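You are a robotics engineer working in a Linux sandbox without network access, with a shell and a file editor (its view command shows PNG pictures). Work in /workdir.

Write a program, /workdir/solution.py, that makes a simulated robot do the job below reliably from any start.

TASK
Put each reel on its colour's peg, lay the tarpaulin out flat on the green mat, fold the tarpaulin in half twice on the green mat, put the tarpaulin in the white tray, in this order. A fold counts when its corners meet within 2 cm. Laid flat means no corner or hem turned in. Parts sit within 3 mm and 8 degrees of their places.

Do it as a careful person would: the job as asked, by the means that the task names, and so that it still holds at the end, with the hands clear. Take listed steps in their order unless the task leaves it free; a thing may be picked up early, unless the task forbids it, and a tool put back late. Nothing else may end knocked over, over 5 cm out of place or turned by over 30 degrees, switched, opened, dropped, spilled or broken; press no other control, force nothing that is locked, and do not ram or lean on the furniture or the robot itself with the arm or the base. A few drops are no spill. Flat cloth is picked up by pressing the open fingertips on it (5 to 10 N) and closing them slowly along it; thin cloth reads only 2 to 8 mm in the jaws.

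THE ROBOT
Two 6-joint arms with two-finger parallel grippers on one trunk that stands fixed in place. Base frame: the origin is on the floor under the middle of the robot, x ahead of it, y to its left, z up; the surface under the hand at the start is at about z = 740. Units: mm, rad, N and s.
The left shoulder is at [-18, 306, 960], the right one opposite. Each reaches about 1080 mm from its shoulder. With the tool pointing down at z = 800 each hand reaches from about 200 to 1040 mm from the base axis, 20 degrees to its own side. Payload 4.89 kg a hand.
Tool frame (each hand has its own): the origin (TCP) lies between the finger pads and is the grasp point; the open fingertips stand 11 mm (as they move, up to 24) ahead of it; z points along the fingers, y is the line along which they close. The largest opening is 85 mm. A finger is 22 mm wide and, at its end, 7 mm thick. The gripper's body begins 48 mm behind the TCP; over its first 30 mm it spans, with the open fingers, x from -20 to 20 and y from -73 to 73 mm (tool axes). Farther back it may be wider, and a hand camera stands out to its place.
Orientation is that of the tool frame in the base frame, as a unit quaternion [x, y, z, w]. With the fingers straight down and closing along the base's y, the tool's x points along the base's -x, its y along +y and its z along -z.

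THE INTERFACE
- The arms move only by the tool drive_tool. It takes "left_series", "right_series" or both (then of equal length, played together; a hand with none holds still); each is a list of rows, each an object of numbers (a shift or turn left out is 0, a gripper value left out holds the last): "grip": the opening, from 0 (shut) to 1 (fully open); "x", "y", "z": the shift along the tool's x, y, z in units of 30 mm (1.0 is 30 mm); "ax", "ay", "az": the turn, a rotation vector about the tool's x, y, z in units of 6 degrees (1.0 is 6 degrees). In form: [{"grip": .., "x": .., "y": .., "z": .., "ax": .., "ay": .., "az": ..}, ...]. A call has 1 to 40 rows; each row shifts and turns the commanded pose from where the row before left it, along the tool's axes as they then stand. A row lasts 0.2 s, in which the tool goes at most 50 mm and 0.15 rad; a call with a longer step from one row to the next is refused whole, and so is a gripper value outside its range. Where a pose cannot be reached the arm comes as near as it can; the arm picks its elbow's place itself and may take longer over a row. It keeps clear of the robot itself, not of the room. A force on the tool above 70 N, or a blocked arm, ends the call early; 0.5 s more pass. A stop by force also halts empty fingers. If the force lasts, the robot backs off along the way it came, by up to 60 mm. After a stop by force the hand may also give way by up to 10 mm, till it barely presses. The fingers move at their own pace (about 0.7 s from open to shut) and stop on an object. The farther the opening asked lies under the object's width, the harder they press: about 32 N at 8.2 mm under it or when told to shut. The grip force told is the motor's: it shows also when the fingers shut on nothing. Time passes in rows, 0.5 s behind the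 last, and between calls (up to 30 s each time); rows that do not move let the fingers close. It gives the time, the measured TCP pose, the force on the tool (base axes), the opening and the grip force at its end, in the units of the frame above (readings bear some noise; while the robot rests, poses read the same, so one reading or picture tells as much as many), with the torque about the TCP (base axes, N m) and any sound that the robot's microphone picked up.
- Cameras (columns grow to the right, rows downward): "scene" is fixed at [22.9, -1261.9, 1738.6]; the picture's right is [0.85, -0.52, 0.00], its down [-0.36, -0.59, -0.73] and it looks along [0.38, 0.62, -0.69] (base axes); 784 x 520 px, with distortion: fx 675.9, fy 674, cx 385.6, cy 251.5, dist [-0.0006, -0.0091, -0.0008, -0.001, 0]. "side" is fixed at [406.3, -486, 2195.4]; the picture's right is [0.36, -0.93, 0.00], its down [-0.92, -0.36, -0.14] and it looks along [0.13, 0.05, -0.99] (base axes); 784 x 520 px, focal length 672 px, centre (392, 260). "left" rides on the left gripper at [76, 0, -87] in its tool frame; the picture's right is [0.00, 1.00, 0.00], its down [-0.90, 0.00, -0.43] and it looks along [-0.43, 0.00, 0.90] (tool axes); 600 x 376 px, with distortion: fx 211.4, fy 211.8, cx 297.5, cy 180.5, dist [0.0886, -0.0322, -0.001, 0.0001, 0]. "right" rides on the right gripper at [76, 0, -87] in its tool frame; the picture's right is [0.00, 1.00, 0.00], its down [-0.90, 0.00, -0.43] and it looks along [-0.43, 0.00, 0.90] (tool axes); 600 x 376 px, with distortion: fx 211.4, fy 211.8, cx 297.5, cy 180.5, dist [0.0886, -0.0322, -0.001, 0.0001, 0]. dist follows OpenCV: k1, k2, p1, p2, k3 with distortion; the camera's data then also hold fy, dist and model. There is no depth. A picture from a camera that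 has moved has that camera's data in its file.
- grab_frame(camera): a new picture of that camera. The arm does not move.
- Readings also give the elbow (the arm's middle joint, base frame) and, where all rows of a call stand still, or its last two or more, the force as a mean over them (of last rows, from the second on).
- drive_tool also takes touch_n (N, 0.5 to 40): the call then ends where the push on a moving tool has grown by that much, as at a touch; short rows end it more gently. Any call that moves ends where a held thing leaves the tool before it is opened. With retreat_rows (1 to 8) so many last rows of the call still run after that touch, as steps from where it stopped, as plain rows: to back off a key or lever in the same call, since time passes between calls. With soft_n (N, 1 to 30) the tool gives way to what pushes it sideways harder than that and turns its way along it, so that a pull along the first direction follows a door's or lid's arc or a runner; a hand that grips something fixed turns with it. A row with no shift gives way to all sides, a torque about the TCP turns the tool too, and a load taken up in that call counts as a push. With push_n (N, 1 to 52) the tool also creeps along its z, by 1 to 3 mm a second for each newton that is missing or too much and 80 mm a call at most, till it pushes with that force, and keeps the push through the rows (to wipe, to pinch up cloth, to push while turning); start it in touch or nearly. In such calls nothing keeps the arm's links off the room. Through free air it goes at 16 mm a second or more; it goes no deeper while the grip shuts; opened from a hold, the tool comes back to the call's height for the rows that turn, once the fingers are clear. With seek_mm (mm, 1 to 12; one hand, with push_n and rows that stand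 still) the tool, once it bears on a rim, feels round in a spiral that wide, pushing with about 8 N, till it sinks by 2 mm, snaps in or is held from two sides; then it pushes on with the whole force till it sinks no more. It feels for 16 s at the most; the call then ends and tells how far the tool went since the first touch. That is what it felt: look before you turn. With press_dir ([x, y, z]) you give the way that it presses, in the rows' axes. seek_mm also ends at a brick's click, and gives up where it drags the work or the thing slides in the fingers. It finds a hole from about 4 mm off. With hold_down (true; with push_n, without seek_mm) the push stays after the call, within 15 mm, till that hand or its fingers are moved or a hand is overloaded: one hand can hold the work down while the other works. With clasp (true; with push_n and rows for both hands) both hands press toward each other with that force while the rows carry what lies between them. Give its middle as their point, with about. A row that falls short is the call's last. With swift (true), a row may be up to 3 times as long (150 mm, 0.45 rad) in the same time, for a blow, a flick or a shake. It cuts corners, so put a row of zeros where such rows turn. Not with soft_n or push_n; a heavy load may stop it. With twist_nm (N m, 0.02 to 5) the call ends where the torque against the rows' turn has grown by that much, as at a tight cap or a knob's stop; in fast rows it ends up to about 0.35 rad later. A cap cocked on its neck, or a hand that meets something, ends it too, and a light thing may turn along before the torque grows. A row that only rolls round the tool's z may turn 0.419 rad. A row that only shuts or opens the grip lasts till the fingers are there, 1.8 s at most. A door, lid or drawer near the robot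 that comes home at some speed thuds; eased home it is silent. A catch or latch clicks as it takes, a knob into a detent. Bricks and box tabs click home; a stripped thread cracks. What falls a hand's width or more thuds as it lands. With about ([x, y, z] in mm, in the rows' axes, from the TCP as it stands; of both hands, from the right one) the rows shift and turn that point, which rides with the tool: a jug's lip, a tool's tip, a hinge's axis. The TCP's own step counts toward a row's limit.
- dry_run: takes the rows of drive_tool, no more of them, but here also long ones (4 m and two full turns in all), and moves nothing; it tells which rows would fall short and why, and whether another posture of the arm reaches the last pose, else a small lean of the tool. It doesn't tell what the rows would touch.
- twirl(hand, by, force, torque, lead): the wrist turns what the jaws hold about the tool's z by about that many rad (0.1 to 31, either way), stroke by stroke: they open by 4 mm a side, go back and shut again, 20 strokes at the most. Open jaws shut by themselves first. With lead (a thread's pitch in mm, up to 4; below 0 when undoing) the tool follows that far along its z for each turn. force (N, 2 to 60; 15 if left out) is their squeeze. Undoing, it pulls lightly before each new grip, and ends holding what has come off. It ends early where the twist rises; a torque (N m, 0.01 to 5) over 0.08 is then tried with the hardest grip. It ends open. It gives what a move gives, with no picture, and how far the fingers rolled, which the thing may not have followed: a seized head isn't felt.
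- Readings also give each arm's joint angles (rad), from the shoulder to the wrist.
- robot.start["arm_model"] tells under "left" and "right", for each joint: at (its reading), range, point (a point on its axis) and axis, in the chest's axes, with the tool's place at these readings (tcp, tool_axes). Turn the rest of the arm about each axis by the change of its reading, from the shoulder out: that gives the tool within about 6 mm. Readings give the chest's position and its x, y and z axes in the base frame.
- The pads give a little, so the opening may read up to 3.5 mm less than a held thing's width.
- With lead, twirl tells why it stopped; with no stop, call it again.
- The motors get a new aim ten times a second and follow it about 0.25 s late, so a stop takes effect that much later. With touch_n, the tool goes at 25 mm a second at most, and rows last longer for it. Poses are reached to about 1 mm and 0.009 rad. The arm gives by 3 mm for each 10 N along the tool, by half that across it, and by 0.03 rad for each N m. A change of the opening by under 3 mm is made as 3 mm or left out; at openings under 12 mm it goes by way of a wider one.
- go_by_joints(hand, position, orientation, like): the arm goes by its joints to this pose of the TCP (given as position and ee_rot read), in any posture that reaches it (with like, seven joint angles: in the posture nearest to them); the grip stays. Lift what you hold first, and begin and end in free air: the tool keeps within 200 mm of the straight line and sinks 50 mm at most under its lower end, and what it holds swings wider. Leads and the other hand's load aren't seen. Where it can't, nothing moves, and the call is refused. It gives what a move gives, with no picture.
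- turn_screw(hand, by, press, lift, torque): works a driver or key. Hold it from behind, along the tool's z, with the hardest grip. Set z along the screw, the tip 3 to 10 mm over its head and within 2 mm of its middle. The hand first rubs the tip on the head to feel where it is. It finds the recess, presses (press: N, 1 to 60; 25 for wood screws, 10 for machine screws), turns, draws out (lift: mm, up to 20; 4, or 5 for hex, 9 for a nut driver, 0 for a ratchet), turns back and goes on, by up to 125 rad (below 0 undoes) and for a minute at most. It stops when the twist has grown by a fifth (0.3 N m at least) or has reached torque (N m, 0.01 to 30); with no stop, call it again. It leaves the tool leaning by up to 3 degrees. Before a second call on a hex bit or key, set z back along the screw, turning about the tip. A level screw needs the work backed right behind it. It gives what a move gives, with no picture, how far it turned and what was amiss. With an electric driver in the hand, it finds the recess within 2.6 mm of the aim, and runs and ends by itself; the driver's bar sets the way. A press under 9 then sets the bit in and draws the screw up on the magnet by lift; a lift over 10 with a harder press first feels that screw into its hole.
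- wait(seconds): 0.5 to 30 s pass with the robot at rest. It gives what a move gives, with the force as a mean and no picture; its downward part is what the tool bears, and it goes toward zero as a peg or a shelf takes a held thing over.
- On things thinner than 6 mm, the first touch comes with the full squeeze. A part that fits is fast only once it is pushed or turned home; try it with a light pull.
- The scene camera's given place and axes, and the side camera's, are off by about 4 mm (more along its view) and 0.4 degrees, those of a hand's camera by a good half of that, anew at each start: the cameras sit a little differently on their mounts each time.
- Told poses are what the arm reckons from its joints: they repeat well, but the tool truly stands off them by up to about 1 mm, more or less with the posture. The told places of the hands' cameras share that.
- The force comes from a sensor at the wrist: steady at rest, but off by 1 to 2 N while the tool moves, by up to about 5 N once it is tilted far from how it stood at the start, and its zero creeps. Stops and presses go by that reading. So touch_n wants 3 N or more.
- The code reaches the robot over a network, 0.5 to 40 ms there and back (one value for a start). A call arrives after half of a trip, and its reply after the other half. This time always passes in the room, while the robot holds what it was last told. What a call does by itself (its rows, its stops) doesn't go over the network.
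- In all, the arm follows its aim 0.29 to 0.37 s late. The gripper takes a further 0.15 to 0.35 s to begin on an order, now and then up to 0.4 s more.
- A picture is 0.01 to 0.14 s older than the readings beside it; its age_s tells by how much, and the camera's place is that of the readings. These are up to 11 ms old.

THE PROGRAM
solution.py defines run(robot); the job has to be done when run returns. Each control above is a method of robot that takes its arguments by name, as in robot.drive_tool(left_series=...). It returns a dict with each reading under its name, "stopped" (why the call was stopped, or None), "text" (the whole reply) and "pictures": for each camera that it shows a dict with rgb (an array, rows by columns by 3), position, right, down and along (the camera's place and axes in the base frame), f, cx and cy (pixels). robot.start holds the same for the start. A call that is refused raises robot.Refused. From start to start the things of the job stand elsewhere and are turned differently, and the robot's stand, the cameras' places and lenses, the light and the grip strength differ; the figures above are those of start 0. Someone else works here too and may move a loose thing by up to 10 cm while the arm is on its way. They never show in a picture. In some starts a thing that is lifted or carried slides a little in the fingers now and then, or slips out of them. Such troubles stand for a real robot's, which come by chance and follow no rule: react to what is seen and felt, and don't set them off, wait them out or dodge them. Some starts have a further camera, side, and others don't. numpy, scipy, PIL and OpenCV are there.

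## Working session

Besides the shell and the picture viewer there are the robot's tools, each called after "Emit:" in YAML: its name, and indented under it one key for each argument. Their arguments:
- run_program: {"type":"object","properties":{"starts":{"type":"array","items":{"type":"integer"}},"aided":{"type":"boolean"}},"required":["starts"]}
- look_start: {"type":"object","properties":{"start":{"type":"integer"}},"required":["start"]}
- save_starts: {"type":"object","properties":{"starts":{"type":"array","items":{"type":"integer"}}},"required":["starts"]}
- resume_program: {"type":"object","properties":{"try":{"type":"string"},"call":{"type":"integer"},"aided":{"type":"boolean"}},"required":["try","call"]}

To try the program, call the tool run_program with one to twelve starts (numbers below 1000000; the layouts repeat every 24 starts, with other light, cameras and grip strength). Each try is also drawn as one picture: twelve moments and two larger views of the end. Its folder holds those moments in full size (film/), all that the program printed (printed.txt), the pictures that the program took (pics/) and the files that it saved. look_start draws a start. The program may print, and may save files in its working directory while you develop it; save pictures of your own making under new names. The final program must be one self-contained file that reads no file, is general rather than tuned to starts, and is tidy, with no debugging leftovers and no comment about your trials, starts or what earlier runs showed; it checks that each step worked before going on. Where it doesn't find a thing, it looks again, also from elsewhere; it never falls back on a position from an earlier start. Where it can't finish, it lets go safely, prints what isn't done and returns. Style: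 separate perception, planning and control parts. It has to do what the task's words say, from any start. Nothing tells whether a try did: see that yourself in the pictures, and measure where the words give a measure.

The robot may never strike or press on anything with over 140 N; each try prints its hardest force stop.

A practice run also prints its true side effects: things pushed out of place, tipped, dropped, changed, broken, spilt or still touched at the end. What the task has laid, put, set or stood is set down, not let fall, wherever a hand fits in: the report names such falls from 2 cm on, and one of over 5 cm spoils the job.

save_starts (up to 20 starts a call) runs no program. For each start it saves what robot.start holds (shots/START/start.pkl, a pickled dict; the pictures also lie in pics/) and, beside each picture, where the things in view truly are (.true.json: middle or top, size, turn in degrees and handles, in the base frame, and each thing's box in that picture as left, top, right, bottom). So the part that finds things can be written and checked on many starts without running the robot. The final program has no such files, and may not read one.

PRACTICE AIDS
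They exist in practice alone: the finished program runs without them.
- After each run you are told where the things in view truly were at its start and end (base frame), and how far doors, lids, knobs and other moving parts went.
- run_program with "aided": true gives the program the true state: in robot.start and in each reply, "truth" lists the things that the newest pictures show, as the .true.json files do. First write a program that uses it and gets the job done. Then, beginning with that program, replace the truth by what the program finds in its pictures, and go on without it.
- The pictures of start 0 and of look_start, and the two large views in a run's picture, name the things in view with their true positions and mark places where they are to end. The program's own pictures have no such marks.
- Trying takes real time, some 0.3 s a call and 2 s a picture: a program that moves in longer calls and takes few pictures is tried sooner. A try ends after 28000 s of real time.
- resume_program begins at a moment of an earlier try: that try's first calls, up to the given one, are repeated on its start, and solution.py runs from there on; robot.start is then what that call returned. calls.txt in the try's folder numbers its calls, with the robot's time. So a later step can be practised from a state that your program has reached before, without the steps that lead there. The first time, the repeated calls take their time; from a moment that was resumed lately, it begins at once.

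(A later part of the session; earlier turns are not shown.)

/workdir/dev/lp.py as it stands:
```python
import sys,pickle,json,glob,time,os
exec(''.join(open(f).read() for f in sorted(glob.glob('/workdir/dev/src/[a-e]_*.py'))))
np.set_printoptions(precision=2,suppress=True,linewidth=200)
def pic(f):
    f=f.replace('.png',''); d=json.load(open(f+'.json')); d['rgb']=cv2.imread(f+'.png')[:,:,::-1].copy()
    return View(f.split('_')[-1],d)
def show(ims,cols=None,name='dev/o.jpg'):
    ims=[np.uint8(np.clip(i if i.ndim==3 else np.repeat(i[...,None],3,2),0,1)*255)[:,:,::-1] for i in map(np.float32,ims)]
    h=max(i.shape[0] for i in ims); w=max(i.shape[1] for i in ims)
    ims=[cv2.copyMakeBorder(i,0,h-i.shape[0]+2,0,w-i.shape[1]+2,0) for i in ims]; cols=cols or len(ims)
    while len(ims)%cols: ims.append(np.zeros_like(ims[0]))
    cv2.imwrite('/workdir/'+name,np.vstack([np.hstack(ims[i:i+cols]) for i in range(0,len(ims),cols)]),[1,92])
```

```bash
cd /workdir && cat dev/src/e_job.py
```

```text
# ======================================================================
# The job
# ======================================================================

FLAT = 10.0
EVEN = 18.0
MET = 4.5
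SURPLUS = 7.5
STOW_MORE = (7, 0)
SIZE_TOLERANCE = 25.0


class Job:
    """The steps of the job, each checked before the next begins."""

    def __init__(self, robot):
        self.rig = Rig(robot)
        self.space = self.hands = self.tray = self.pegs = self.tarp = self.sheet = self.edge = None
        self.open_side = self.lower_shift = None
        self.reels = {}
        self.vain_places = {colour: [] for colour in COLOURS}
        self.seated = set()
        self.tried, self.nudged = [], []
        self.folds_done = 0

    def steps(self):
        return ([('finding the mat, the tray and the reels', self.survey)]
                + [(f'the {colour} reel on its peg', lambda colour=colour: self.put_on_peg(colour))
                   for colour in COLOURS]
                + [('laying the tarpaulin out', self.lay_out), ('the first fold', self.fold),
                   ('the second fold', self.fold_again), ('the tarpaulin in the tray', self.stow)])

    # ---- looking

    def search(self, find, point, height, what, yaw=None):
        """Look down at point, and then from places around it, till find(view) gives something."""
        mat = self.space.mat
        yaw = mat.angle if yaw is None else yaw
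        for a, b, rise in ((0, 0, 1.0), (-60, 40, 1.15), (60, -60, 1.15), (0, -140, 1.3), (-120, 0, 1.3)):
            spot = at_height(point + a * mat.u + b * mat.v, MAT_Z)
            view = self.rig.look(self.hands, spot, rise * height, yaw, ahead=0.19 * height)
            found = None if view is None else find(view)
            if found is not None:
                return found
        raise Failed(f'{what} was not found')

    def survey(self):
        start = self.rig.robot.start
        views = [View(camera, picture) for camera, picture in start['pictures'].items()]
        found = find_mat(views) or find_mat(views + [self.rig.view(camera) for camera in start['pictures']])
        if not found:
            raise Failed('the mat was not found')
        self.space = self.rig.space = Workspace(start, *found)
        self.hands = self.space.hands_near(self.space.mat.centre)

        def overview(view):
            found = find_mat([view])
            pegs = found and find_pegs(view, found[0].grown(330))
            tray = pegs and find_tray(view, pegs)
            return (view, found, pegs, tray) if tray else None

        self.rig.make_room({self.hands[0]: [self.rig.pose(self.hands[0])]}, 400)
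        view, found, self.pegs, self.tray = self.search(overview, self.space.mat.centre, 470, 'the tray')
        self.space = self.rig.space = Workspace(start, *found)
        self.tarp = found[1]
        self.note_reels(view, self.space.mat.grown(120))
        for hand in self.hands[::-1]:
            if not self.calibrate(hand):
                self.locate_tray()
                self.calibrate(hand)

    def locate_tray(self):
        near = self.tray.outline.at(-70, 0)

        def tray_and_pegs(view):
            pegs = find_pegs(view, Rect(near, self.space.mat.angle, (600, 500)))
            tray = pegs and find_tray(view, pegs)
            return (tray, pegs) if tray else None

        self.tray, self.pegs = self.search(tray_and_pegs, near, 340, 'the tray')

    def note_reels(self, view, area):
        for colour in set(COLOURS) - self.seated:
            place = find_reel(view, area, colour, self.pegs, self.vain_places[colour])
            if place is not None:
                self.reels[colour] = place

    def calibrate(self, hand):
        """Learn how the hand's camera sits on its mount, from the pegs' discs seen from four sides."""
        facing = bearing(self.tray.outline.centre - self.space.arms[hand].base)
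        sightings = []
        for yaw in facing + np.radians([135, 45, -45, -135]):
            view = self.rig.look([hand], min(self.pegs.values(), key=heading(yaw).dot), 175, yaw)
            for colour in COLOURS if view else ():
                disc = find_round_top(view, at_height(self.pegs[colour], TRAY_FLOOR_Z), colour, DISC_RADIUS, 20)
                if disc:
                    sightings.append((view, colour, *disc))
        fit = fit_mount(sightings)
        if fit:
            self.rig.mounts[hand] = fit[0]
            self.note_pegs(fit[1])
        return bool(fit)

    def note_pegs(self, found):
        """Move the pegs to the places found, and the tray and the other pegs along with them."""
        if found:
            shift = np.mean([place - self.pegs[colour] for colour, place in found.items()], 0)
            self.pegs = {colour: found.get(colour, peg + shift) for colour, peg in self.pegs.items()}
            self.tray = tray_beside(self.pegs, self.tray.outline.u)

    # ---- the reels

    def put_on_peg(self, colour):
        for _ in range(14):
            try:
                if colour not in self.reels and not self.look_for_reel(colour):
                    if self.sits_on_peg(colour):
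                        break
                    self.reels[colour] = self.pegs[colour]
                square, upright = self.inspect_reel(colour)
                plan = upright and self.reel_plan(colour)
                if plan:
                    self.carry_reel(colour, plan)
                    break
                self.rescue(colour, square, upright)
            except Failed as failure:
                print(f'The {colour} reel: {failure}.')
                self.reels.pop(colour, None)
                for hand in filter(self.rig.holds_reel, HANDS):
                    self.rig.set_down(hand)
                self.rig.rise(HANDS)
        else:
            raise Failed(f'the {colour} reel could not be put on its peg')
        self.seated.add(colour)
        self.reels.pop(colour, None)

    def look_for_reel(self, colour):
        """Search the table from high up; returns whether the reel is seen, which it is not on or against its peg."""
        mat = self.space.mat

        def reel_in(view):
            self.note_reels(view, Rect(mat.at(60, -90), mat.angle, (520, 900)))
            return self.reels.get(colour)

        try:
            self.search(reel_in, mat.at(0, -130), 470, 'it')
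        except Failed:
            self.vain_places[colour].clear()
        return colour in self.reels

    def sits_on_peg(self, colour):
        """Whether the reel is seen on its peg from both ends of the row."""
        peg = at_height(self.pegs[colour], TRAY_FLOOR_Z)
        views = (self.rig.look(self.hands, peg, 175, self.tray.outline.angle + quarter, ahead=100)
                 for quarter in (-math.pi / 2, math.pi / 2))
        return all(view and reel_is_seated(view, peg, colour) for view in views)

    def reel_plan(self, colour):
        """The plan for taking the reel straight to its peg, or None."""
        if self.tray.outline.margin(self.reels[colour]) > 0:
            return None
        others = [place for name, place in self.reels.items() if name != colour]
        return plan_reel(self.space, self.hands, self.reels[colour], self.pegs[colour], others, self.tray)

    def inspect_reel(self, colour):
        """Look at the reel from close by; returns the square that it covers, and whether it stands upright."""
        for _ in range(3):
            guess, plan = at_height(self.reels[colour], MAT_Z + REEL_HEIGHT), self.reel_plan(colour)
            hands = [plan.hand] if plan else self.space.hands_near(guess)
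            yaw = plan.yaw if plan else bearing(guess - self.space.arms[hands[0]].base)
            view = self.rig.look(hands, guess, 145, yaw)
            if view is None:
                raise Failed('no hand gets near it')
            if self.tray.outline.margin(guess) > -40:
                others = {name: peg for name, peg in self.pegs.items() if name != colour}
                self.note_pegs(find_near_pegs(view, others, self.seated))
            del self.reels[colour]
            self.note_reels(view, Rect(guess, 0.0, (280, 280)))
            square, upright = find_near_reel(view, guess, colour, self.pegs, self.seated)
            if square:
                self.reels[colour] = at_height(square.centre, MAT_Z + REEL_HEIGHT / 2)
                if upright or apart(square.centre, guess) < 12:
                    return square, upright
            if colour not in self.reels:
                break
        self.vain_places[colour].append(guess)
        raise Failed('it is no longer where it was seen')

    def rescue(self, colour, square, upright):
        """Bring a reel that is far off, in the tray or on its side to the middle of the mat, and stand it up."""
        rig = self.rig
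        columns = [(peg, REEL_RADIUS if name in self.seated else PEG_RADIUS) for name, peg in self.pegs.items()]
        columns += [(place, REEL_RADIUS + 3) for name, place in self.reels.items() if name != colour]
        plan = plan_rescue(self.space, self.hands, square, upright, columns, self.tray, self.tried)
        if (plan is None or plan.room < 0) and self.nudge(colour, square, columns):
            return
        if plan is None:
            # In a corner of the tray, only a slantwise grip is left; it takes the reel out as it is.
            upright, plan = True, plan_rescue(self.space, self.hands, square, True, columns, self.tray, self.tried)
        if plan is None:
            raise Failed('the fingers cannot get round it')
        hand, pose = plan.hand, rescue_pose(plan.place, plan.yaw, plan.lean)
        self.tried.append(plan.pick)
        rig.take_reel(hand, plan.pick, plan.opening, SHALLOW_GRIP)
        self.tried, self.nudged = [], []
        if not upright and not plan.lean:
            if rig.holds_reel_by_its_ends(hand):
                quarter = math.copysign(math.pi / 2, wrap(self.space.arms[hand].facing(pose) - plan.yaw))
                rig.set_down(hand, rescue_pose(plan.place, plan.yaw + quarter))
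                rig.take_reel(hand, pose)
            rig.travel({hand: Pose(at_height(pose.p, rig.pose(hand).p[2]), pose.R)})
            pose = rescue_pose(plan.place, plan.yaw, TIPPING_LEAN)
        rig.set_down(hand, pose)
        self.reels[colour] = plan.place

    def nudge(self, colour, square, columns):
        """Draw a hemmed-in reel to where there is more room, unless that was tried from here; returns whether."""
        plan = plan_nudge(self.space, self.hands, square, columns, self.tray)
        if plan is None or any(apart(place, square.centre) < 4 for place in self.nudged):
            return False
        self.nudged.append(square.centre)
        self.rig.slide(plan, opening=0.0)
        self.reels[colour] = plan.result.centre
        return True

    def carry_reel(self, colour, plan):
        rig = self.rig
        pick = reel_pose(self.reels[colour], plan.pick_axes)
        rig.take_reel(plan.hand, pick)
        try:
            self.seat(colour, plan)
        except Failed:
            if rig.holds_reel(plan.hand):
                rig.rise([plan.hand])
                rig.set_down(plan.hand, pick)
                self.locate_tray()
            raise

    def seat(self, colour, plan):
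        rig, peg = self.rig, at_height(self.pegs[colour], TRAY_FLOOR_Z)
        rig.travel({plan.hand: camera_over(peg, reel_pose(at_height(peg, REEL_CARRY_Z), plan.place_axes))})
        disc = find_round_top(rig.view(plan.hand), peg, colour, DISC_RADIUS, 20)
        if not disc:
            raise Failed('its peg is not where it was seen')
        peg = disc[0]
        self.note_pegs({colour: peg})
        if not rig.seat_reel(plan.hand, reel_pose(peg + REEL_HEIGHT / 2 * UP, plan.place_axes)):
            raise Failed('it did not go down over the peg')
        rig.grip([plan.hand], REEL_RELEASE)
        rig.rise([plan.hand])
        if not reel_is_seated(rig.view(plan.hand), peg, colour):
            raise Failed('it is not seen on its peg')

    # ---- the tarpaulin

    def measure(self, expected):
        """Look at the tarpaulin as a whole."""
        def whole_sheet(view):
            sheet = find_sheet(view, expected, MAT_Z + 1.5 * 2 ** self.folds_done)
            return sheet if sheet and view.project(sheet.rect.grown(8).corners() + MAT_Z * UP)[1].all() else None

        depth = np.ptp(self.space.mat.local(expected.corners())[:, 0])
        self.sheet = self.search(whole_sheet, expected.centre, 1.15 * depth + 85, 'the tarpaulin')

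    def slide(self, plan):
        if not plan:
            raise Failed('the hands cannot reach the tarpaulin where they would have to')
        self.rig.slide(plan)
        self.measure(plan.result)

    def arrange(self):
        """Smooth and move the sheet till it lies flat on the mat where both hands can fold it; returns that plan."""
        mat = self.space.mat
        for _ in range(12):
            short = slack(self.sheet.corners, TARP_SIZE).max(1)
            on_mat = mat.margin(self.sheet.corners) > 2
            stretch = short.max() > FLAT and plan_stretch(self.space, self.sheet, TARP_SIZE, short.argmax())
            for fold in fold_plans(self.space, self.sheet) if on_mat and short.max() <= FLAT else ():
                if self.rig.reaches(fold.paths):
                    return fold
            place = not stretch and place_for_fold(self.space, self.sheet.rect)
            self.slide(stretch or place and plan_pull(self.space, self.sheet.rect, place))
        raise Failed('it does not lie flat on the mat')

    def lay_out(self):
        mat = self.space.mat
        expected = Rect(self.tarp, mat.angle + math.pi / 2, TARP_SIZE)
        sheet = self.search(lambda view: find_sheet(view, expected, MAT_Z), mat.at(0, MAT_SIZE[1] / 2 - 40), 480,
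                            'the tarpaulin')
        edge = sheet.corners[0] - sheet.corners[3]
        inward = left_of(unit(edge))
        rect = Rect((sheet.corners[0] + sheet.corners[3] + inward * TARP_SIZE[0]) / 2, bearing(inward), TARP_SIZE)
        place = place_for_fold(self.space, rect)
        self.slide(place and plan_pull(self.space, rect, place))
        self.arrange()

    def corner_gaps(self, plan):
        """How far apart the corners would come to lie, judged from the lifted fold; None if they are not seen."""
        rig = self.rig
        tips = {hand: at_height(rig.tips(hand), MAT_Z + 1) for hand in HANDS}
        along = unit(tips['left'] - tips['right'])
        spread = self.sheet.rect.size[1] / 2 - FOLD_OPENING / 2 - 0.8 * plan.track[0][1]
        gaps = []
        for hand, outward in zip(HANDS, (along, -along)):
            view = rig.view(hand)
            corners = [find_corner(view, tips[hand] + 18 * outward + spread * side, unit(outward + side))
                       for side in (plan.direction, -plan.direction)]
            if any(corner is None for corner in corners):
                return None
            gaps.append([(corners[1] - corners[0]) @ along,
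                         np.diff([abs((corner - tips[hand]) @ left_of(along)) for corner in corners])[0]])
        return np.array(gaps)

    def fold(self):
        rig = self.rig
        for _ in range(6):
            plan = self.arrange()
            if rig.pinch(plan):
                paths = rig.tent(plan)
                gaps = self.corner_gaps(plan) if paths else None
                if gaps is not None and np.linalg.norm(gaps, axis=1).max() < EVEN and rig.carry(paths):
                    rig.let_slip(HANDS, RELEASE_OPENING)
                    self.open_side, self.lower_shift = -plan.direction, lower_layer_shift(self.sheet, plan.direction)
                    return self.check_fold(plan.result)
                rig.put_back(plan)
            else:
                rig.unpinch(plan)
            self.measure(self.sheet.rect)
        raise Failed('the hands got no even hold of the tarpaulin')

    def check_fold(self, expected):
        self.folds_done += 1
        self.measure(expected)
        self.check_shape(self.space.mat, 'on the mat')

    def check_shape(self, place, where):
        """The tarpaulin has to have the size that its folds give it, and to lie within place."""
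        size = np.divide(TARP_SIZE, (self.folds_done, 2))
        if np.abs(np.sort(self.sheet.rect.size) - np.sort(size)).max() > SIZE_TOLERANCE:
            raise Failed(f'it does not lie neatly folded {where}')
        if place.margin(self.sheet.corners) < -15:
            raise Failed(f'it does not lie wholly {where}')

    def half_turn(self):
        self.slide(plan_half_turn(self.space, self.sheet.rect))
        self.open_side = -self.open_side

    def loose_side(self):
        """1 if the loose corners lie on the left, seen from the table's edge, and -1 if on the right."""
        return 1 if self.open_side @ self.space.mat.v > 0 else -1

    def jut_out(self, flat, overhangs):
        """Slide the folded sheet, whose shape is that of flat, till its near hem juts out over the table's edge.

        A humped sheet looks shorter than it is, and one that juts out too far slides off the table.
        """
        mat = self.space.mat
        lengths = np.linalg.norm(flat.corners[[0, 3]] - flat.corners[[1, 2]], axis=1)
        lengths = lengths.clip(TARP_SIZE[0] / self.folds_done - 4)
        room = (mat.size[1] - flat.rect.size[1]) / 2 - 18
        side = np.clip((40 - mat.at(-mat.size[0] / 2, 0)[1]) / mat.v[1], -room, room)
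        if self.edge is None:
            self.edge = self.search(lambda view: find_table_edge(view, mat, side), mat.at(-mat.size[0] / 2, side), 300,
                                    "the table's edge")
        for _ in range(5):
            self.sheet = straightened(self.sheet, lengths)
            depths, along = self.edge.local(self.sheet.corners[[0, 3]]).T
            if np.all(abs(depths + overhangs) < 4.5) and abs(along.mean() - side) < 15:
                return Station(self.edge.at(-SCOOP_GAP, along.mean(), TABLE_Z + 5), self.edge.angle, SCOOP_LEAN)
            now = self.sheet.rect
            self.slide(plan_shift(self.space, [now, over_the_edge(self.sheet, self.edge, side, overhangs)],
                                  min(0.0, 70 - now.size[0] / 2)))
        raise Failed("its hem does not come to lie along the table's edge")

    def carry_by_hem(self, overhangs, plans):
        """Take all layers of the near hem at the table's edge, and carry it by the first usable of plans(grasp)."""
        def usable(plan):
            paths = hem_paths(plan.grips, scoop(plan.grasp) + plan.stations)
            rig.make_room(paths)
            return rig.reaches(paths)

        rig = self.rig
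        flat = self.sheet = sheet_facing(self.sheet, self.space.mat.u)
        for more in (0, 2.5, 5):
            grasp = self.jut_out(flat, overhangs + more)
            plan = next(filter(usable, plans(grasp)), None)
            if plan is None:
                raise Failed("the hands cannot reach the hem at the table's edge")
            if rig.take_hem(plan, 2 ** self.folds_done) and rig.carry(hem_paths(plan.grips, plan.stations)):
                return plan
            print('The fingers did not hold the whole hem.')
            rig.leave_hem(plan)
            self.measure(self.sheet.rect)
        raise Failed('the fingers got no hold of its hem')

    def fold_again(self):
        if self.lower_shift @ self.space.mat.u > 2:
            self.half_turn()
        side = self.loose_side()
        plan = self.carry_by_hem(np.full(2, OVERHANG),
                                 lambda grasp: second_fold_plans(self.space, self.sheet, grasp, side))
        plan = self.match_corners(plan, side)
        self.rig.let_slip(plan.grips, HEM_RELEASE)
        end, size = plan.stations[-1], self.sheet.rect.size / (2, 1)
        middle = end.point + (flap(self.sheet, plan.grasp) - size[0] / 2) * heading(end.angle)
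        self.check_fold(Rect(middle, end.angle, size))

    def match_corners(self, plan, side):
        """Lay the held hem down anew till its corner at side is over the one beneath it; returns the last plan."""
        missing = 0.0
        for _ in range(5):
            seen = self.corner_offset(plan, side)
            if seen is None:
                break
            offset, surplus = seen
            if length(offset + (missing, 0)) < MET and surplus > SURPLUS:
                # The hands are in place, yet the lower half is too long: the jaws hold less cloth than was meant.
                missing = surplus - offset[0]
            offset[0] += missing
            if length(offset) < MET:
                break
            plan = corrected(plan, *(0.6 * offset))
            if not self.rig.carry(hem_paths(plan.grips, plan.stations[-2:3:-1] + plan.stations[3:])):
                break
        return plan

    def corner_offset(self, plan, side):
        """How far the held corner at side has to move ahead and to the left, and how much longer the lower half is.

        None where the camera of the hand that holds that corner has no steep view of it.
        """
        hand = 'left' if side > 0 else 'right'
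        if plan.grips[hand].slant > 0.46:
            return None
        held, view = Rect(self.rig.tips(hand), plan.stations[-1].angle, (0, 0)), self.rig.view(hand)
        landing = held.at(flap(self.sheet, plan.grasp) + FALL_SHORT[0], side * (HEM_INSET + FALL_SHORT[1]), MAT_Z + 2)
        corner, crease = find_corner(view, landing, unit(held.u + side * held.v)), find_crease(view, held, side)
        if corner is None or crease is None:
            return None
        return held.local(corner) - held.local(landing), 2 * (held.local(corner)[0] - crease) - TARP_SIZE[0]

    def stow(self):
        self.locate_tray()
        bay, overhangs = self.tray.bay.facing(self.space.mat.u), np.full(2, OVERHANG)
        if both_reach(self.space, bay):
            self.half_turn()
            overhangs += np.array(STOW_MORE)[::self.loose_side()]
        plan = self.carry_by_hem(overhangs, lambda grasp: stow_plans(self.space, self.sheet, grasp, bay))
        if len(plan.grips) == 2:
            self.rig.lay_hem(plan)
        else:
            self.rig.let_slip(plan.grips, HEM_RELEASE)
        self.measure(bay.grown(-10))
        self.check_shape(bay, 'in the tray')

    def let_go(self):
        """Set down whatever is held, and take both hands away."""
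        if self.space is None:
            return
        for hand in HANDS:
            if 1.2 < self.rig.opening(hand) < REEL_RELEASE - 4:
                self.rig.set_down(hand)
        for hand in HANDS:
            self.rig.park(hand, [self.rig.pose(other_hand(hand))])


def run(robot):
    job = Job(robot)
    steps = job.steps()
    for number, (_, step) in enumerate(steps):
        try:
            step()
        except (Failed, robot.Refused) as failure:
            print(f'Stopped: {failure}.')
            print('Not done: ' + '; '.join(name for name, _ in steps[number:]) + '.')
            break
    else:
        print('Done.')
    job.let_go()
```

```bash
cd /workdir && cat dev/src/d_control.py; cat dev/v_twist.py dev/v0.py; cat dev/build.sh
```

```text
# ======================================================================
# Control
# ======================================================================

SLIDE_FORCE = 5.0
CLOSING_ROWS = 6
RELEASE_OPENING = 26.0
SHALLOW_GRIP = 14.0
PINCH_FORCE = 7.0
TENSION = 2.5
FREE_STEP = 40.0
CARRY_STEP = 20.0
LAY_STEP = 18.0
LAYER_READING = 0.83


def rows_along(starts, paths, step, swing=0.141):
    """Rows for drive_tool that take the hands through their poses together, at most step mm and swing rad a row."""
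    rows = {hand: [] for hand in paths}
    now = dict(starts)
    for goals in zip(*paths.values()):
        goals = dict(zip(paths, goals))
        spins = {hand: Rotation.from_matrix(now[hand].R.T @ goal.R).as_rotvec() for hand, goal in goals.items()}
        count = max(math.ceil(max(length(goal.p - now[hand].p) / step, length(spins[hand]) / swing, 1))
                    for hand, goal in goals.items())
        for hand, goal in goals.items():
            axes, shift, spin = now[hand].R, (goal.p - now[hand].p) / count, spins[hand] / count
            for _ in range(count):
                values = [*(axes.T @ shift / 30), *(np.degrees(spin) / 6)]
                rows[hand].append(dict(zip(('x', 'y', 'z', 'ax', 'ay', 'az'), map(float, values))))
                axes = axes @ turn(spin)
        now = goals
    return rows


class Rig:
    """The robot's hands and cameras."""

    def __init__(self, robot):
        self.robot = robot
        self.readings = dict(robot.start)
        self.mounts = {}
        self.space = None

    def pose(self, hand):
        return Pose(np.array(self.readings[f'{hand}_position'], float),
                    Rotation.from_quat(self.readings[f'{hand}_ee_rot']).as_matrix())

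    def opening(self, hand):
        return self.readings[f'{hand}_opening']

    def force(self, hand):
        return np.array(self.readings[f'{hand}_force'], float)

    def tips(self, hand):
        pose = self.pose(hand)
        return pose.p + pose.R[:, 2] * finger_length(self.opening(hand))

    def view(self, camera):
        reply = self.robot.grab_frame(camera=camera)
        self.readings.update(reply)
        return View(camera, reply['pictures'][camera]).remounted(self.mounts.get(camera, np.zeros(6)))

    def drive(self, rows, **options):
        """Play the rows; returns why they were stopped, or None."""
        for first in range(0, len(next(iter(rows.values()))), 40):
            series = {f'{hand}_series': part[first:first + 40] for hand, part in rows.items()}
            self.readings.update(self.robot.drive_tool(**series, **options))
            if self.readings['stopped']:
                return self.readings['stopped']
        return None

    def follow(self, paths, step=FREE_STEP, opening=None, **options):
        rows = rows_along({hand: self.pose(hand) for hand in paths}, paths, step)
        if opening is not None:
            for part in rows.values():
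                part[0]['grip'] = opening / FULL_OPENING
        return self.drive(rows, **options)

    def keeps_to(self, paths, step):
        """Follow the paths; returns whether the hands got to their ends, but for the drift of a long way."""
        ends = {hand: path[-1] for hand, path in paths.items()}
        allowed = 8 + 0.04 * self.miss(ends)
        return not self.follow(paths, step) and self.miss(ends) < allowed

    def hold_still(self, hands, rows, **options):
        return self.drive({hand: [{'x': 0.0} for _ in range(rows)] for hand in hands}, **options)

    def grip(self, hands, opening, **options):
        return self.drive({hand: [{'grip': opening / FULL_OPENING}] for hand in hands}, **options)

    def rise(self, hands, opening=None):
        """Straight up till the fingertips are clear of everything on the table."""
        heights = {hand: max(0.0, PEG_TOP_Z + 25 - self.tips(hand)[2]) for hand in hands}
        if max(heights.values()) > 8:
            self.follow({hand: [raised(self.pose(hand), heights[hand])] for hand in hands}, 25, opening)

    def travel(self, goals, opening=None):
        """Go through free air to {hand: pose}, with the other arm out of the way."""
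        routes = self.space.routes({hand: self.pose(hand) for hand in goals}, goals)
        self.make_room(routes)
        if len(goals) == 2 and min(self.space.gap(dict(zip(routes, poses))) for poses in zip(*routes.values())) < 5:
            for hand in goals:
                self.park(hand, [self.pose(other_hand(hand))])
            routes = self.space.routes({hand: self.pose(hand) for hand in goals}, goals)
        laden = opening is None and any(map(self.holds_reel, goals))
        stopped = self.follow(routes, CARRY_STEP if laden else FREE_STEP, opening)
        if not stopped and self.miss(goals) > 4:
            stopped = self.follow({hand: [goal] for hand, goal in goals.items()})
        if stopped or self.miss(goals) > 4:
            raise Failed(stopped or 'a hand did not get to its place')

    def miss(self, goals):
        return max(length(self.pose(hand).p - goal.p) for hand, goal in goals.items())

    def make_room(self, paths, room=50):
        """If only one hand has a path, park the other arm unless it leaves that much room."""
        if len(paths) == 2:
            return
        (hand, poses), = paths.items()
        other = other_hand(hand)
        idle = self.pose(other)
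        if min(self.space.gap({hand: pose, other: idle}) for pose in poses) < room or idle.p[2] < TABLE_Z + 220:
            self.park(other, poses + [self.pose(hand)])

    def park(self, hand, other_poses):
        self.rise([hand])
        now = self.pose(hand)
        goal = self.space.parking(hand, now, other_hand(hand), other_poses)
        self.follow(self.space.routes({hand: now}, {hand: goal}), opening=FULL_OPENING)

    def look(self, hands, point, height, yaw, ahead=0.0):
        """A picture of point from above, by the first of the hands that gets there, or None."""
        for hand in hands:
            pose = self.space.look_pose(hand, point, height, yaw, ahead)
            if pose:
                self.rise(HANDS)
                self.travel({hand: pose}, FULL_OPENING)
                return self.view(hand)
        return None

    def press(self, poses, opening, force):
        """Set the fingertips on what lies at {hand: pose}, and press."""
        self.travel({hand: raised(pose, 62) for hand, pose in poses.items()}, opening)
        if self.follow({hand: [raised(pose, 5)] for hand, pose in poses.items()}, 20):
            raise Failed('a hand met something on its way down')
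        for _ in range(5):
            self.hold_still(poses, 4, push_n=force)
            if all(-self.force(hand) @ pose.R[:, 2] > 0.6 * force for hand, pose in poses.items()):
                return
        raise Failed('the fingertips did not come to bear on anything')

    def slide(self, plan, opening=SLIDE_OPENING):
        self.make_room(plan.paths)
        self.press({hand: poses[0] for hand, poses in plan.paths.items()}, opening, SLIDE_FORCE)
        paths = {hand: [Pose(at_height(pose.p, self.pose(hand).p[2]), pose.R) for pose in poses[1:]]
                 for hand, poses in plan.paths.items()}
        self.follow(paths, 16, push_n=SLIDE_FORCE)
        self.rise(paths)

    def pinch(self, plan):
        """Gather the cloth between the fingers; returns whether every hand holds it."""
        self.press({hand: raised(tips_at(spot, plan.axes[hand], FOLD_OPENING), 11 * abs(plan.axes[hand][2, 0]))
                    for hand, spot in plan.spots.items()}, FOLD_OPENING, PINCH_FORCE)
        openings = np.linspace(FOLD_OPENING, 0, CLOSING_ROWS + 1)[1:]
        rows = [{'grip': float(opening / FULL_OPENING), 'x': 0.001} for opening in openings] + [{'x': 0.0}] * 3
        self.drive({hand: rows for hand in plan.spots}, push_n=PINCH_FORCE)
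        return self.holds_cloth(plan.spots)

    def holds_cloth(self, hands, least=1.2):
        return all(least < self.opening(hand) < 14 for hand in hands)

    def unpinch(self, plan):
        """Spread the gathered cloth out again and let go of it."""
        rows = [{'grip': float(opening / FULL_OPENING), 'x': 0.001}
                for opening in np.linspace(0, FOLD_OPENING, 6)[1:]] + [{'x': 0.0}] * 3
        self.drive({hand: rows for hand in plan.spots}, push_n=SLIDE_FORCE)
        self.rise(plan.spots)

    def tauten(self, spots):
        """Move the hands apart till the cloth between them is taut; returns the shift of each."""
        middle = np.mean(list(spots.values()), 0)
        outward = {hand: unit(spot - middle) for hand, spot in spots.items()}
        starts = {hand: self.pose(hand) for hand in spots}
        shift = 0.0
        while shift < 7 and -np.mean([self.force(hand) @ way for hand, way in outward.items()]) < TENSION:
            shift += 1.0
            self.follow({hand: [Pose(start.p + shift * outward[hand], start.R)] for hand, start in starts.items()})
        return {hand: shift * way for hand, way in outward.items()}

    def carry(self, paths):
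        """Take the held cloth along the paths, with a halt before it comes down; returns whether it is still held.

        If it is not, the hands go back the way they came.
        """
        paths = {hand: [self.pose(hand)] + path for hand, path in paths.items()}
        lead = next(iter(paths))
        points = np.array([pose.p for pose in paths[lead]])
        halt = np.flatnonzero(points[:, 2] > points[:, 2].max() - 5)[-1] + 1
        for part in (slice(1, halt), slice(halt, None)):
            if not (self.keeps_to({hand: path[part] for hand, path in paths.items()}, LAY_STEP)
                    and self.holds_cloth(paths)):
                away = np.linalg.norm(points - self.pose(lead).p, axis=1)
                leg = np.argmin(away[:-1] + away[1:] - np.linalg.norm(np.diff(points, axis=0), axis=1))
                self.follow({hand: path[leg::-1] for hand, path in paths.items()}, LAY_STEP)
                return False
        return True

    def tent(self, plan):
        """Lift the pinched cloth a little and draw it taut; returns the paths for the rest of the track."""
        paths = {hand: track_poses(at_height(self.tips(hand), spot[2]), self.pose(hand).R, plan.direction, plan.track)
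                 for hand, spot in plan.spots.items()}
        if self.follow({hand: path[:1] for hand, path in paths.items()}, LAY_STEP) or not self.holds_cloth(paths):
            return None
        shifts = self.tauten(plan.spots)
        return {hand: [Pose(pose.p + shifts[hand], pose.R) for pose in path[1:]] for hand, path in paths.items()}

    def put_back(self, plan):
        """Lower the pinched cloth to where it was taken, and let go of it."""
        self.follow({hand: [raised(self.pose(hand), MAT_Z + 12 - self.tips(hand)[2])] for hand in plan.spots}, 15)
        self.grip(plan.spots, FOLD_OPENING)
        self.rise(plan.spots)

    def let_slip(self, hands, opening):
        """Open the leaning fingers a little and draw them back, so that the cloth's end sinks flat."""
        self.grip(hands, opening)
        poses = {hand: self.pose(hand) for hand in hands}
        self.follow({hand: [Pose(pose.p - 70 * pose.R[:, 2], pose.R)] for hand, pose in poses.items()}, 12)

    def reaches(self, paths):
        """Whether the hands can keep to the paths, once they are at their beginnings, without meeting the robot."""
        now = {hand: self.pose(hand) for hand in paths}
        routes = self.space.routes(now, {hand: path[0] for hand, path in paths.items()})
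        rows = rows_along(now, {hand: routes[hand] + path[1:] for hand, path in paths.items()}, math.inf, math.inf)
        text = self.robot.dry_run(**{f'{hand}_series': part for hand, part in rows.items()})['text']
        short = [int(numbers.split()[-1]) for numbers in re.findall(r'short: row ([\d, ]*\d)', text)]
        return max(short, default=0) < len(next(iter(routes.values())))

    def take_hem(self, plan, layers):
        """Scoop up the hem that juts out over the table's edge; returns whether so many layers are held."""
        stations = scoop(plan.grasp)
        self.rise(HANDS)
        self.travel({hand: path[0] for hand, path in hem_paths(plan.grips, stations).items()}, FULL_OPENING)
        for part, step in ((stations[1:3], 15), (stations[3:], 8)):
            if not self.keeps_to(hem_paths(plan.grips, part), step):
                raise Failed('a hand did not get under the hem')
        self.work_jaws(plan.grips, closing(plan.grasp)[1:])
        return self.holds_cloth(plan.grips, layers * LAYER_READING)

    def leave_hem(self, plan):
        """Undo take_hem."""
        self.work_jaws(plan.grips, closing(plan.grasp)[-2::-1])
        self.follow(hem_paths(plan.grips, scoop(plan.grasp)[-2::-1]), 15)

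    def lay_hem(self, plan):
        """Open the jaws over the lower fingers and draw these out nearly level, so that no layer falls short."""
        end = plan.stations[-1]
        self.work_jaws(plan.grips, [end._replace(opening=BAY_RELEASE * share) for share in (0.4, 0.7, 1)])
        away = [Station(end.point - back * heading(end.angle) + height * UP, end.angle, end.lean, BAY_RELEASE)
                for back, height in ((32, 2), (60, 45))]
        self.follow(hem_paths(plan.grips, away), 12)

    def work_jaws(self, grips, stations):
        rows = rows_along({hand: self.pose(hand) for hand in grips}, hem_paths(grips, stations), 20)
        for part in rows.values():
            for row, station in zip(part, stations):
                row['grip'] = station.opening / FULL_OPENING
            part += [{'x': 0.0}] * 2
        self.drive(rows)

    def take_reel(self, hand, pose, opening=REEL_OPENING, spare=3.0):
        """Come down on the reel, grip it and lift it; a touch may stop the hand up to spare mm short of pose."""
        lift = REEL_CARRY_Z - MAT_Z - REEL_HEIGHT / 2
        self.travel({hand: raised(pose, lift)}, opening)
        self.follow({hand: [pose]}, 12, touch_n=8)
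        short = self.pose(hand).p[2] - pose.p[2]
        if short < spare:
            self.grip([hand], REEL_GRIP)
        gripped = self.holds_reel(hand)
        if not gripped:
            self.grip([hand], opening)
        if self.follow({hand: [raised(pose, lift + short)]}, 20) or not self.holds_reel(hand):
            raise Failed('it slipped out of the fingers' if gripped else 'the fingers missed it')

    def holds_reel(self, hand):
        return REEL_HEIGHT - 2.5 < self.opening(hand) < 2 * REEL_RADIUS + 3

    def holds_reel_by_its_ends(self, hand):
        return self.opening(hand) < REEL_HEIGHT + 1

    def seat_reel(self, hand, pose):
        """Lower the reel over the peg, feeling for it if need be; returns whether it went all the way down."""
        above = Pose(at_height(pose.p, self.pose(hand).p[2]), pose.R)
        self.travel({hand: above})
        self.follow({hand: [above]})
        for attempt in range(4):
            self.follow({hand: [raised(pose, -3)]}, 5, touch_n=4 + attempt)
            left = self.pose(hand).p[2] - pose.p[2]
            if left < 4 or not self.holds_reel(hand):
                return left < 4
            if attempt == 1 and left > PEG_TOP_Z - TRAY_FLOOR_Z - 4:
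                self.hold_still([hand], 3, push_n=6, seek_mm=4, press_dir=list(-pose.R[2]))
        return False

    def set_down(self, hand, pose=None):
        """Lower what the hand holds, over pose if one is given, till it touches; let go and rise."""
        if pose:
            self.travel({hand: Pose(at_height(pose.p, self.pose(hand).p[2]), pose.R)})
            self.follow({hand: [raised(pose, SHALLOW_GRIP + 6)]}, 15)
        self.follow({hand: [raised(self.pose(hand), MAT_Z - self.tips(hand)[2])]}, 6, touch_n=3)
        self.grip([hand], REEL_RELEASE + 6)
        self.rise([hand])


def other_hand(hand):
    return HANDS[1 - HANDS.index(hand)]


import os as _os
def variant(k):
    return {'STOW_MORE': ((7, 6), (7, 0), (10, 10))[int(_os.getcwd().split('start')[1]) % 3]}
def variant(k): return {}
#!/bin/bash
# build.sh [variant file] : dev build ; build.sh final : clean build
cd /workdir
if [ "$1" = final ]; then cat dev/src/[a-e]_*.py > solution.py; else cat dev/src/[a-e]_*.py dev/src/z_harness.py ${1:-dev/v0.py} > solution.py; fi
python3 -c "import ast;ast.parse(open('/workdir/solution.py').read())" && wc -l solution.py; date
```

```bash
cd /workdir && cat dev/pair.py dev/ends.py dev/gaps.py; ls; ls runs 2>/dev/null | tail -5
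```

```text
exec(open('/workdir/dev/lp.py').read())
# pair.py RUN : rectified packet after the 2nd fold (turned by 180 deg) and at the end
import re
def tile(f,size=(170,220),step=0.85,z=748,flip=False,label=''):
    v=pic(f)
    t=TopView(v,Rect(np.array(v.position[:2]),0,(700,700)),z,2.0)
    b=t.blobs(t.mask('blue'),8000)
    if not b: return np.zeros((10,10,3))
    r=cv2.minAreaRect(np.float32(b[0].outline[:,:2]))
    ang=np.radians(r[2]); 
    if r[1][0]>r[1][1]: ang+=np.pi/2
    ang=(ang+np.pi/2)%np.pi-np.pi/2+flip*np.pi
    t=TopView(v,Rect(np.array(r[0]),ang,size),z,step)
    im=t.rgb/np.percentile(t.rgb[t.mask('blue')].max(-1),95)*0.95
    im=np.float32(np.clip(im,0,1)).copy()
    for k in range(0,size[0],10): im[int(k/step),:6]=(1,0,0); im[int(k/step),-6:]=(1,0,0)
    cv2.putText(im,label,(20,12),0,.42,(1,0,0),1)
    return im
def pics_of(d): return sorted(glob.glob(d+'/pics/*.png'),key=lambda f:int(os.path.basename(f).split('_')[0]))
def logged(d):
    "list of (picture file, following log lines)"
    L=open(d+'/log.txt').read().split('\n'); fs=[f for f in pics_of(d) if not os.path.basename(f).startswith('000')]
    g=[i for i,l in enumerate(L) if ' grab ' in l]
    assert len(g)==len(fs),(d,len(g),len(fs))
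    return [(f,L[max(i-1,0)],L[i+1:i+3]) for f,i in zip(fs,g)],L
if __name__=='__main__':
    rows=[]
    for d in sorted(sum((glob.glob(f'runs/{a}_start*') for a in sys.argv[1:]),[])):
        P,L=logged(d); v=re.search(r'\{.*\}',next(l for l in L if l.startswith('LAYOUT')))[0].replace("'",'')
        s2=[f for f,b,a in P if a[0].startswith('SHEET 2')]
        if not s2: continue
        rows.append((v,[tile(s2[0],flip=True,label=d.split('start')[1]+' '+v[1:-1]),tile(s2[-1],z=751)]))
    rows.sort(key=lambda r:r[0])
    show(sum((r[1] for r in rows),[]),int(os.environ.get("N",6)))
exec(open('/workdir/dev/lp.py').read())
run=sys.argv[1]; ims=[]
for d in sorted(glob.glob(f'runs/{run}_start*')):
    f=sorted(glob.glob(d+'/pics/*.png'))[-1]
    v=pic(f)
    # centre: blue blob
    c=v.position+v.along*((752-v.position[2])/v.along[2]) if hasattr(v,'along') else v.position
    t=TopView(v,Rect(np.array(v.position[:2]),0,(700,700)),752,2.0)
    b=t.blobs(t.mask('blue'),5000)
    r=cv2.minAreaRect(np.float32(b[0].outline[:,:2]))
    ang=np.radians(r[2]); 
    if r[1][0]>r[1][1]: ang+=np.pi/2
    ang=(ang+np.pi/2)%np.pi-np.pi/2
    t=TopView(v,Rect(np.array(r[0]),ang,(170,230)),752,0.6)
    im=t.rgb/np.percentile(t.rgb[t.mask('blue')].max(-1),95)*0.95
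    im=np.float32(np.clip(im,0,1)).copy()
    for k in range(0,170,10): im[int(k/.6),:6]=(1,0,0); im[int(k/.6),-6:]=(1,0,0)
    cv2.putText(im,d.split('start')[-1],(150,20),0,.6,(1,0,0),2)
    ims.append(im)
show(ims,4)
import sys,re,glob,numpy as np
def nums(s): return [float(x) for x in re.findall(r'-?\d+\.?\d*(?:e-?\d+)?', s)]
for r in sorted(sum((glob.glob(f'runs/{a}_*') for a in sys.argv[1:]),[])):
    L=open(r+'/log.txt').read().split('\n')
    T=[l for l in L if l.startswith('TARP f2')]
    f1=[l for l in L if l.startswith('TARP f1')]
    s=''
    if T:
        c0=np.array(nums(T[0][8:])[:12]).reshape(4,3); order=np.argsort(-c0[:,2],kind='stable')
        def rel(l,sg):
            c=np.array(nums(l[8:])[:12]).reshape(4,3); x=(c-c.mean(0))[order]*sg; return f'{x[:,0].round().astype(int).tolist()} {x[:,1].round().astype(int).tolist()}'
        s=rel(T[0],-1)+' -> '+rel(T[-1],1)+' top '+str(nums(T[-1][8:])[12])
    print(r[9:],'f1',f1[0].split('MAX')[1] if f1 else '','f2',''.join(l.split('MAX')[1] for l in T),s,'holds',[l.split()[1][0] for l in L if l.startswith('HOLD')],'offs',sum(l.startswith('OFFS') for l in L),'dry',sum('dry' in l for l in L),[l[6:50] for l in L if l.startswith(('PRINT','CRASH')) and 'reel' not in l])
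dev
pics
runs
shots
solution.py
start0
067_start974
067_start975
067_start976
067_start977
067_start979
```

```bash
cd /workdir && python3 dev/gaps.py 066 067; N=6 python3 dev/pair.py 067
```

```text
start961 f1  8.6 f2  13.6 11.6 14.4 14.6 [0, 0, -4, 4] [6, 1, -2, -6] -> [0, -1, -5, 6] [8, 2, -4, -6] top 772.0 holds ['T', 'T'] offs 2 dry 4 ['Done.']
start962 f1  12.3 f2  17.3 16.3 17.1 17.8 [2, 2, -4, 0] [8, 2, -2, -8] -> [3, 2, -5, 1] [9, 2, -4, -8] top 772.0 holds ['T', 'T'] offs 2 dry 4 ['Done.']
start963 f1  11.4 f2  20.0 20.0 21.8 21.6 [-1, 1, -5, 4] [10, 5, -5, -9] -> [1, 1, -7, 4] [12, 5, -8, -9] top 763.0 holds ['T', 'T'] offs 1 dry 4 ['Done.']
start964 f1  10.5 f2  11.9 11.9 13.1 16.2 [0, 1, -4, 4] [6, 0, 0, -4] -> [-1, -2, -6, 10] [8, -2, -4, -2] top 768.0 holds ['T', 'T'] offs 2 dry 4 ['Done.']
start966 f1  8.8 f2  14.7 14.9 16.3 16.3 [1, 1, -4, 3] [8, 1, -2, -6] -> [0, -1, -4, 6] [8, 0, -2, -6] top 766.0 holds ['T', 'T'] offs 2 dry 4 ['Done.']
start967 f1  8.3 f2  19.3 18.3 19.7 22.6 [1, 1, -4, 3] [10, 4, -5, -9] -> [4, 2, -5, -1] [12, 5, -7, -10] top 766.0 holds ['T', 'T'] offs 2 dry 4 ['Done.']
start968 f1  10.6 f2  11.2 11.2 12.0 9.9 [-3, 0, -3, 5] [4, -2, 0, -2] -> [-2, 0, -2, 4] [5, -2, 0, -2] top 764.0 holds ['T', 'T'] offs 1 dry 4 ['Done.']
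start969 f1  11.9 f2  11.2 10.5 12.4 13.7 [-1, 0, -3, 5] [5, -2, 0, -3] -> [-3, -2, -2, 6] [5, -2, 0, -4] top 765.0 holds ['T', 'T'] offs 1 dry 4 ['Done.']
start960 f1  14.0 f2  15.9 16.3 17.9 [-3, 1, 3, -1] [3, 4, -10, 4] -> [4, 2, -12, 5] [0, -4, 4, 1] top 762.0 holds ['T', 'T'] offs 1 dry 4 ['Done.']
start962 f1  12.2 f2  12.1 11.2 16.0 36.5 [2, 2, -6, 2] [6, -1, -1, -5] -> [-1, -1, -9, 10] [10, 2, 1, -12] top 775.0 holds ['T', 'T'] offs 2 dry 4 ['Done.']
start963 f1  13.5 f2  12.4 11.7 11.4 10.0 [-3, 0, -4, 6] [4, -2, 0, -3] -> [1, 0, -1, 0] [5, -2, 1, -3] top 765.0 holds ['T', 'T'] offs 1 dry 4 ['Done.']
start965 f1  9.2 f2  12.2 12.2 13.2 16.8 [0, 0, -4, 5] [6, 0, -2, -4] -> [-2, -3, -2, 7] [7, 0, -4, -4] top 764.0 holds ['T', 'T'] offs 2 dry 4 ['Done.']
start966 f1  9.6 f2  9.6 9.1 11.1 12.7 [1, 1, -5, 3] [5, -2, 0, -3] -> [0, 0, -6, 6] [6, -2, 0, -5] top 767.0 holds ['T', 'T'] offs 2 dry 4 ['Done.']
start971 f1  10.5 f2  14.4 14.7 12.8 12.7 [-3, -1, -2, 7] [5, -1, 1, -4] -> [0, 0, -5, 5] [7, -1, -2, -4] top 764.0 holds ['T', 'T'] offs 1 dry 4 ['Done.']
start972 f1  11.0 f2  10.9 11.7 13.1 13.4 [-2, 1, -3, 5] [-4, -1, 5, 0] -> [2, 4, -8, 2] [-3, -2, 4, 0] top 766.0 holds ['T', 'T'] offs 1 dry 4 ['Done.']
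start974 f1  8.3 f2  14.2 13.9 19.0 18.1 [0, 1, -4, 4] [7, 2, -2, -6] -> [5, 4, -7, -2] [7, 1, -4, -5] top 765.0 holds ['T', 'T'] offs 2 dry 4 ['Done.']
start975 f1  9.5 f2  11.0 9.9 11.7 20.3 [-1, 0, -3, 3] [5, -1, -1, -4] -> [6, 6, -12, 2] [6, -1, -3, -3] top 763.0 holds ['T', 'T'] offs 1 dry 4 ['Done.']
start976 f1  9.2 f2  15.3 15.2 15.8 15.4 [1, 2, -5, 2] [8, 2, -3, -6] -> [0, 0, -6, 4] [8, 1, -3, -6] top 765.0 holds ['T', 'T'] offs 2 dry 4 ['Done.']
start977 f1  9.6 f2  18.4 17.7 17.2 18.9 [-4, -2, -1, 8] [7, 3, -3, -6] -> [0, 0, -4, 4] [10, 4, -6, -8] top 764.0 holds ['T', 'T'] offs 5 dry 4 ['Done.']
start979 f1  10.8 f2  12.4 10.7 11.9 14.2 [0, 0, -3, 3] [6, -3, 1, -5] -> [0, -1, -3, 4] [7, -2, 0, -6] top 768.0 holds ['T', 'T'] offs 2 dry 4 ['Done.']
```

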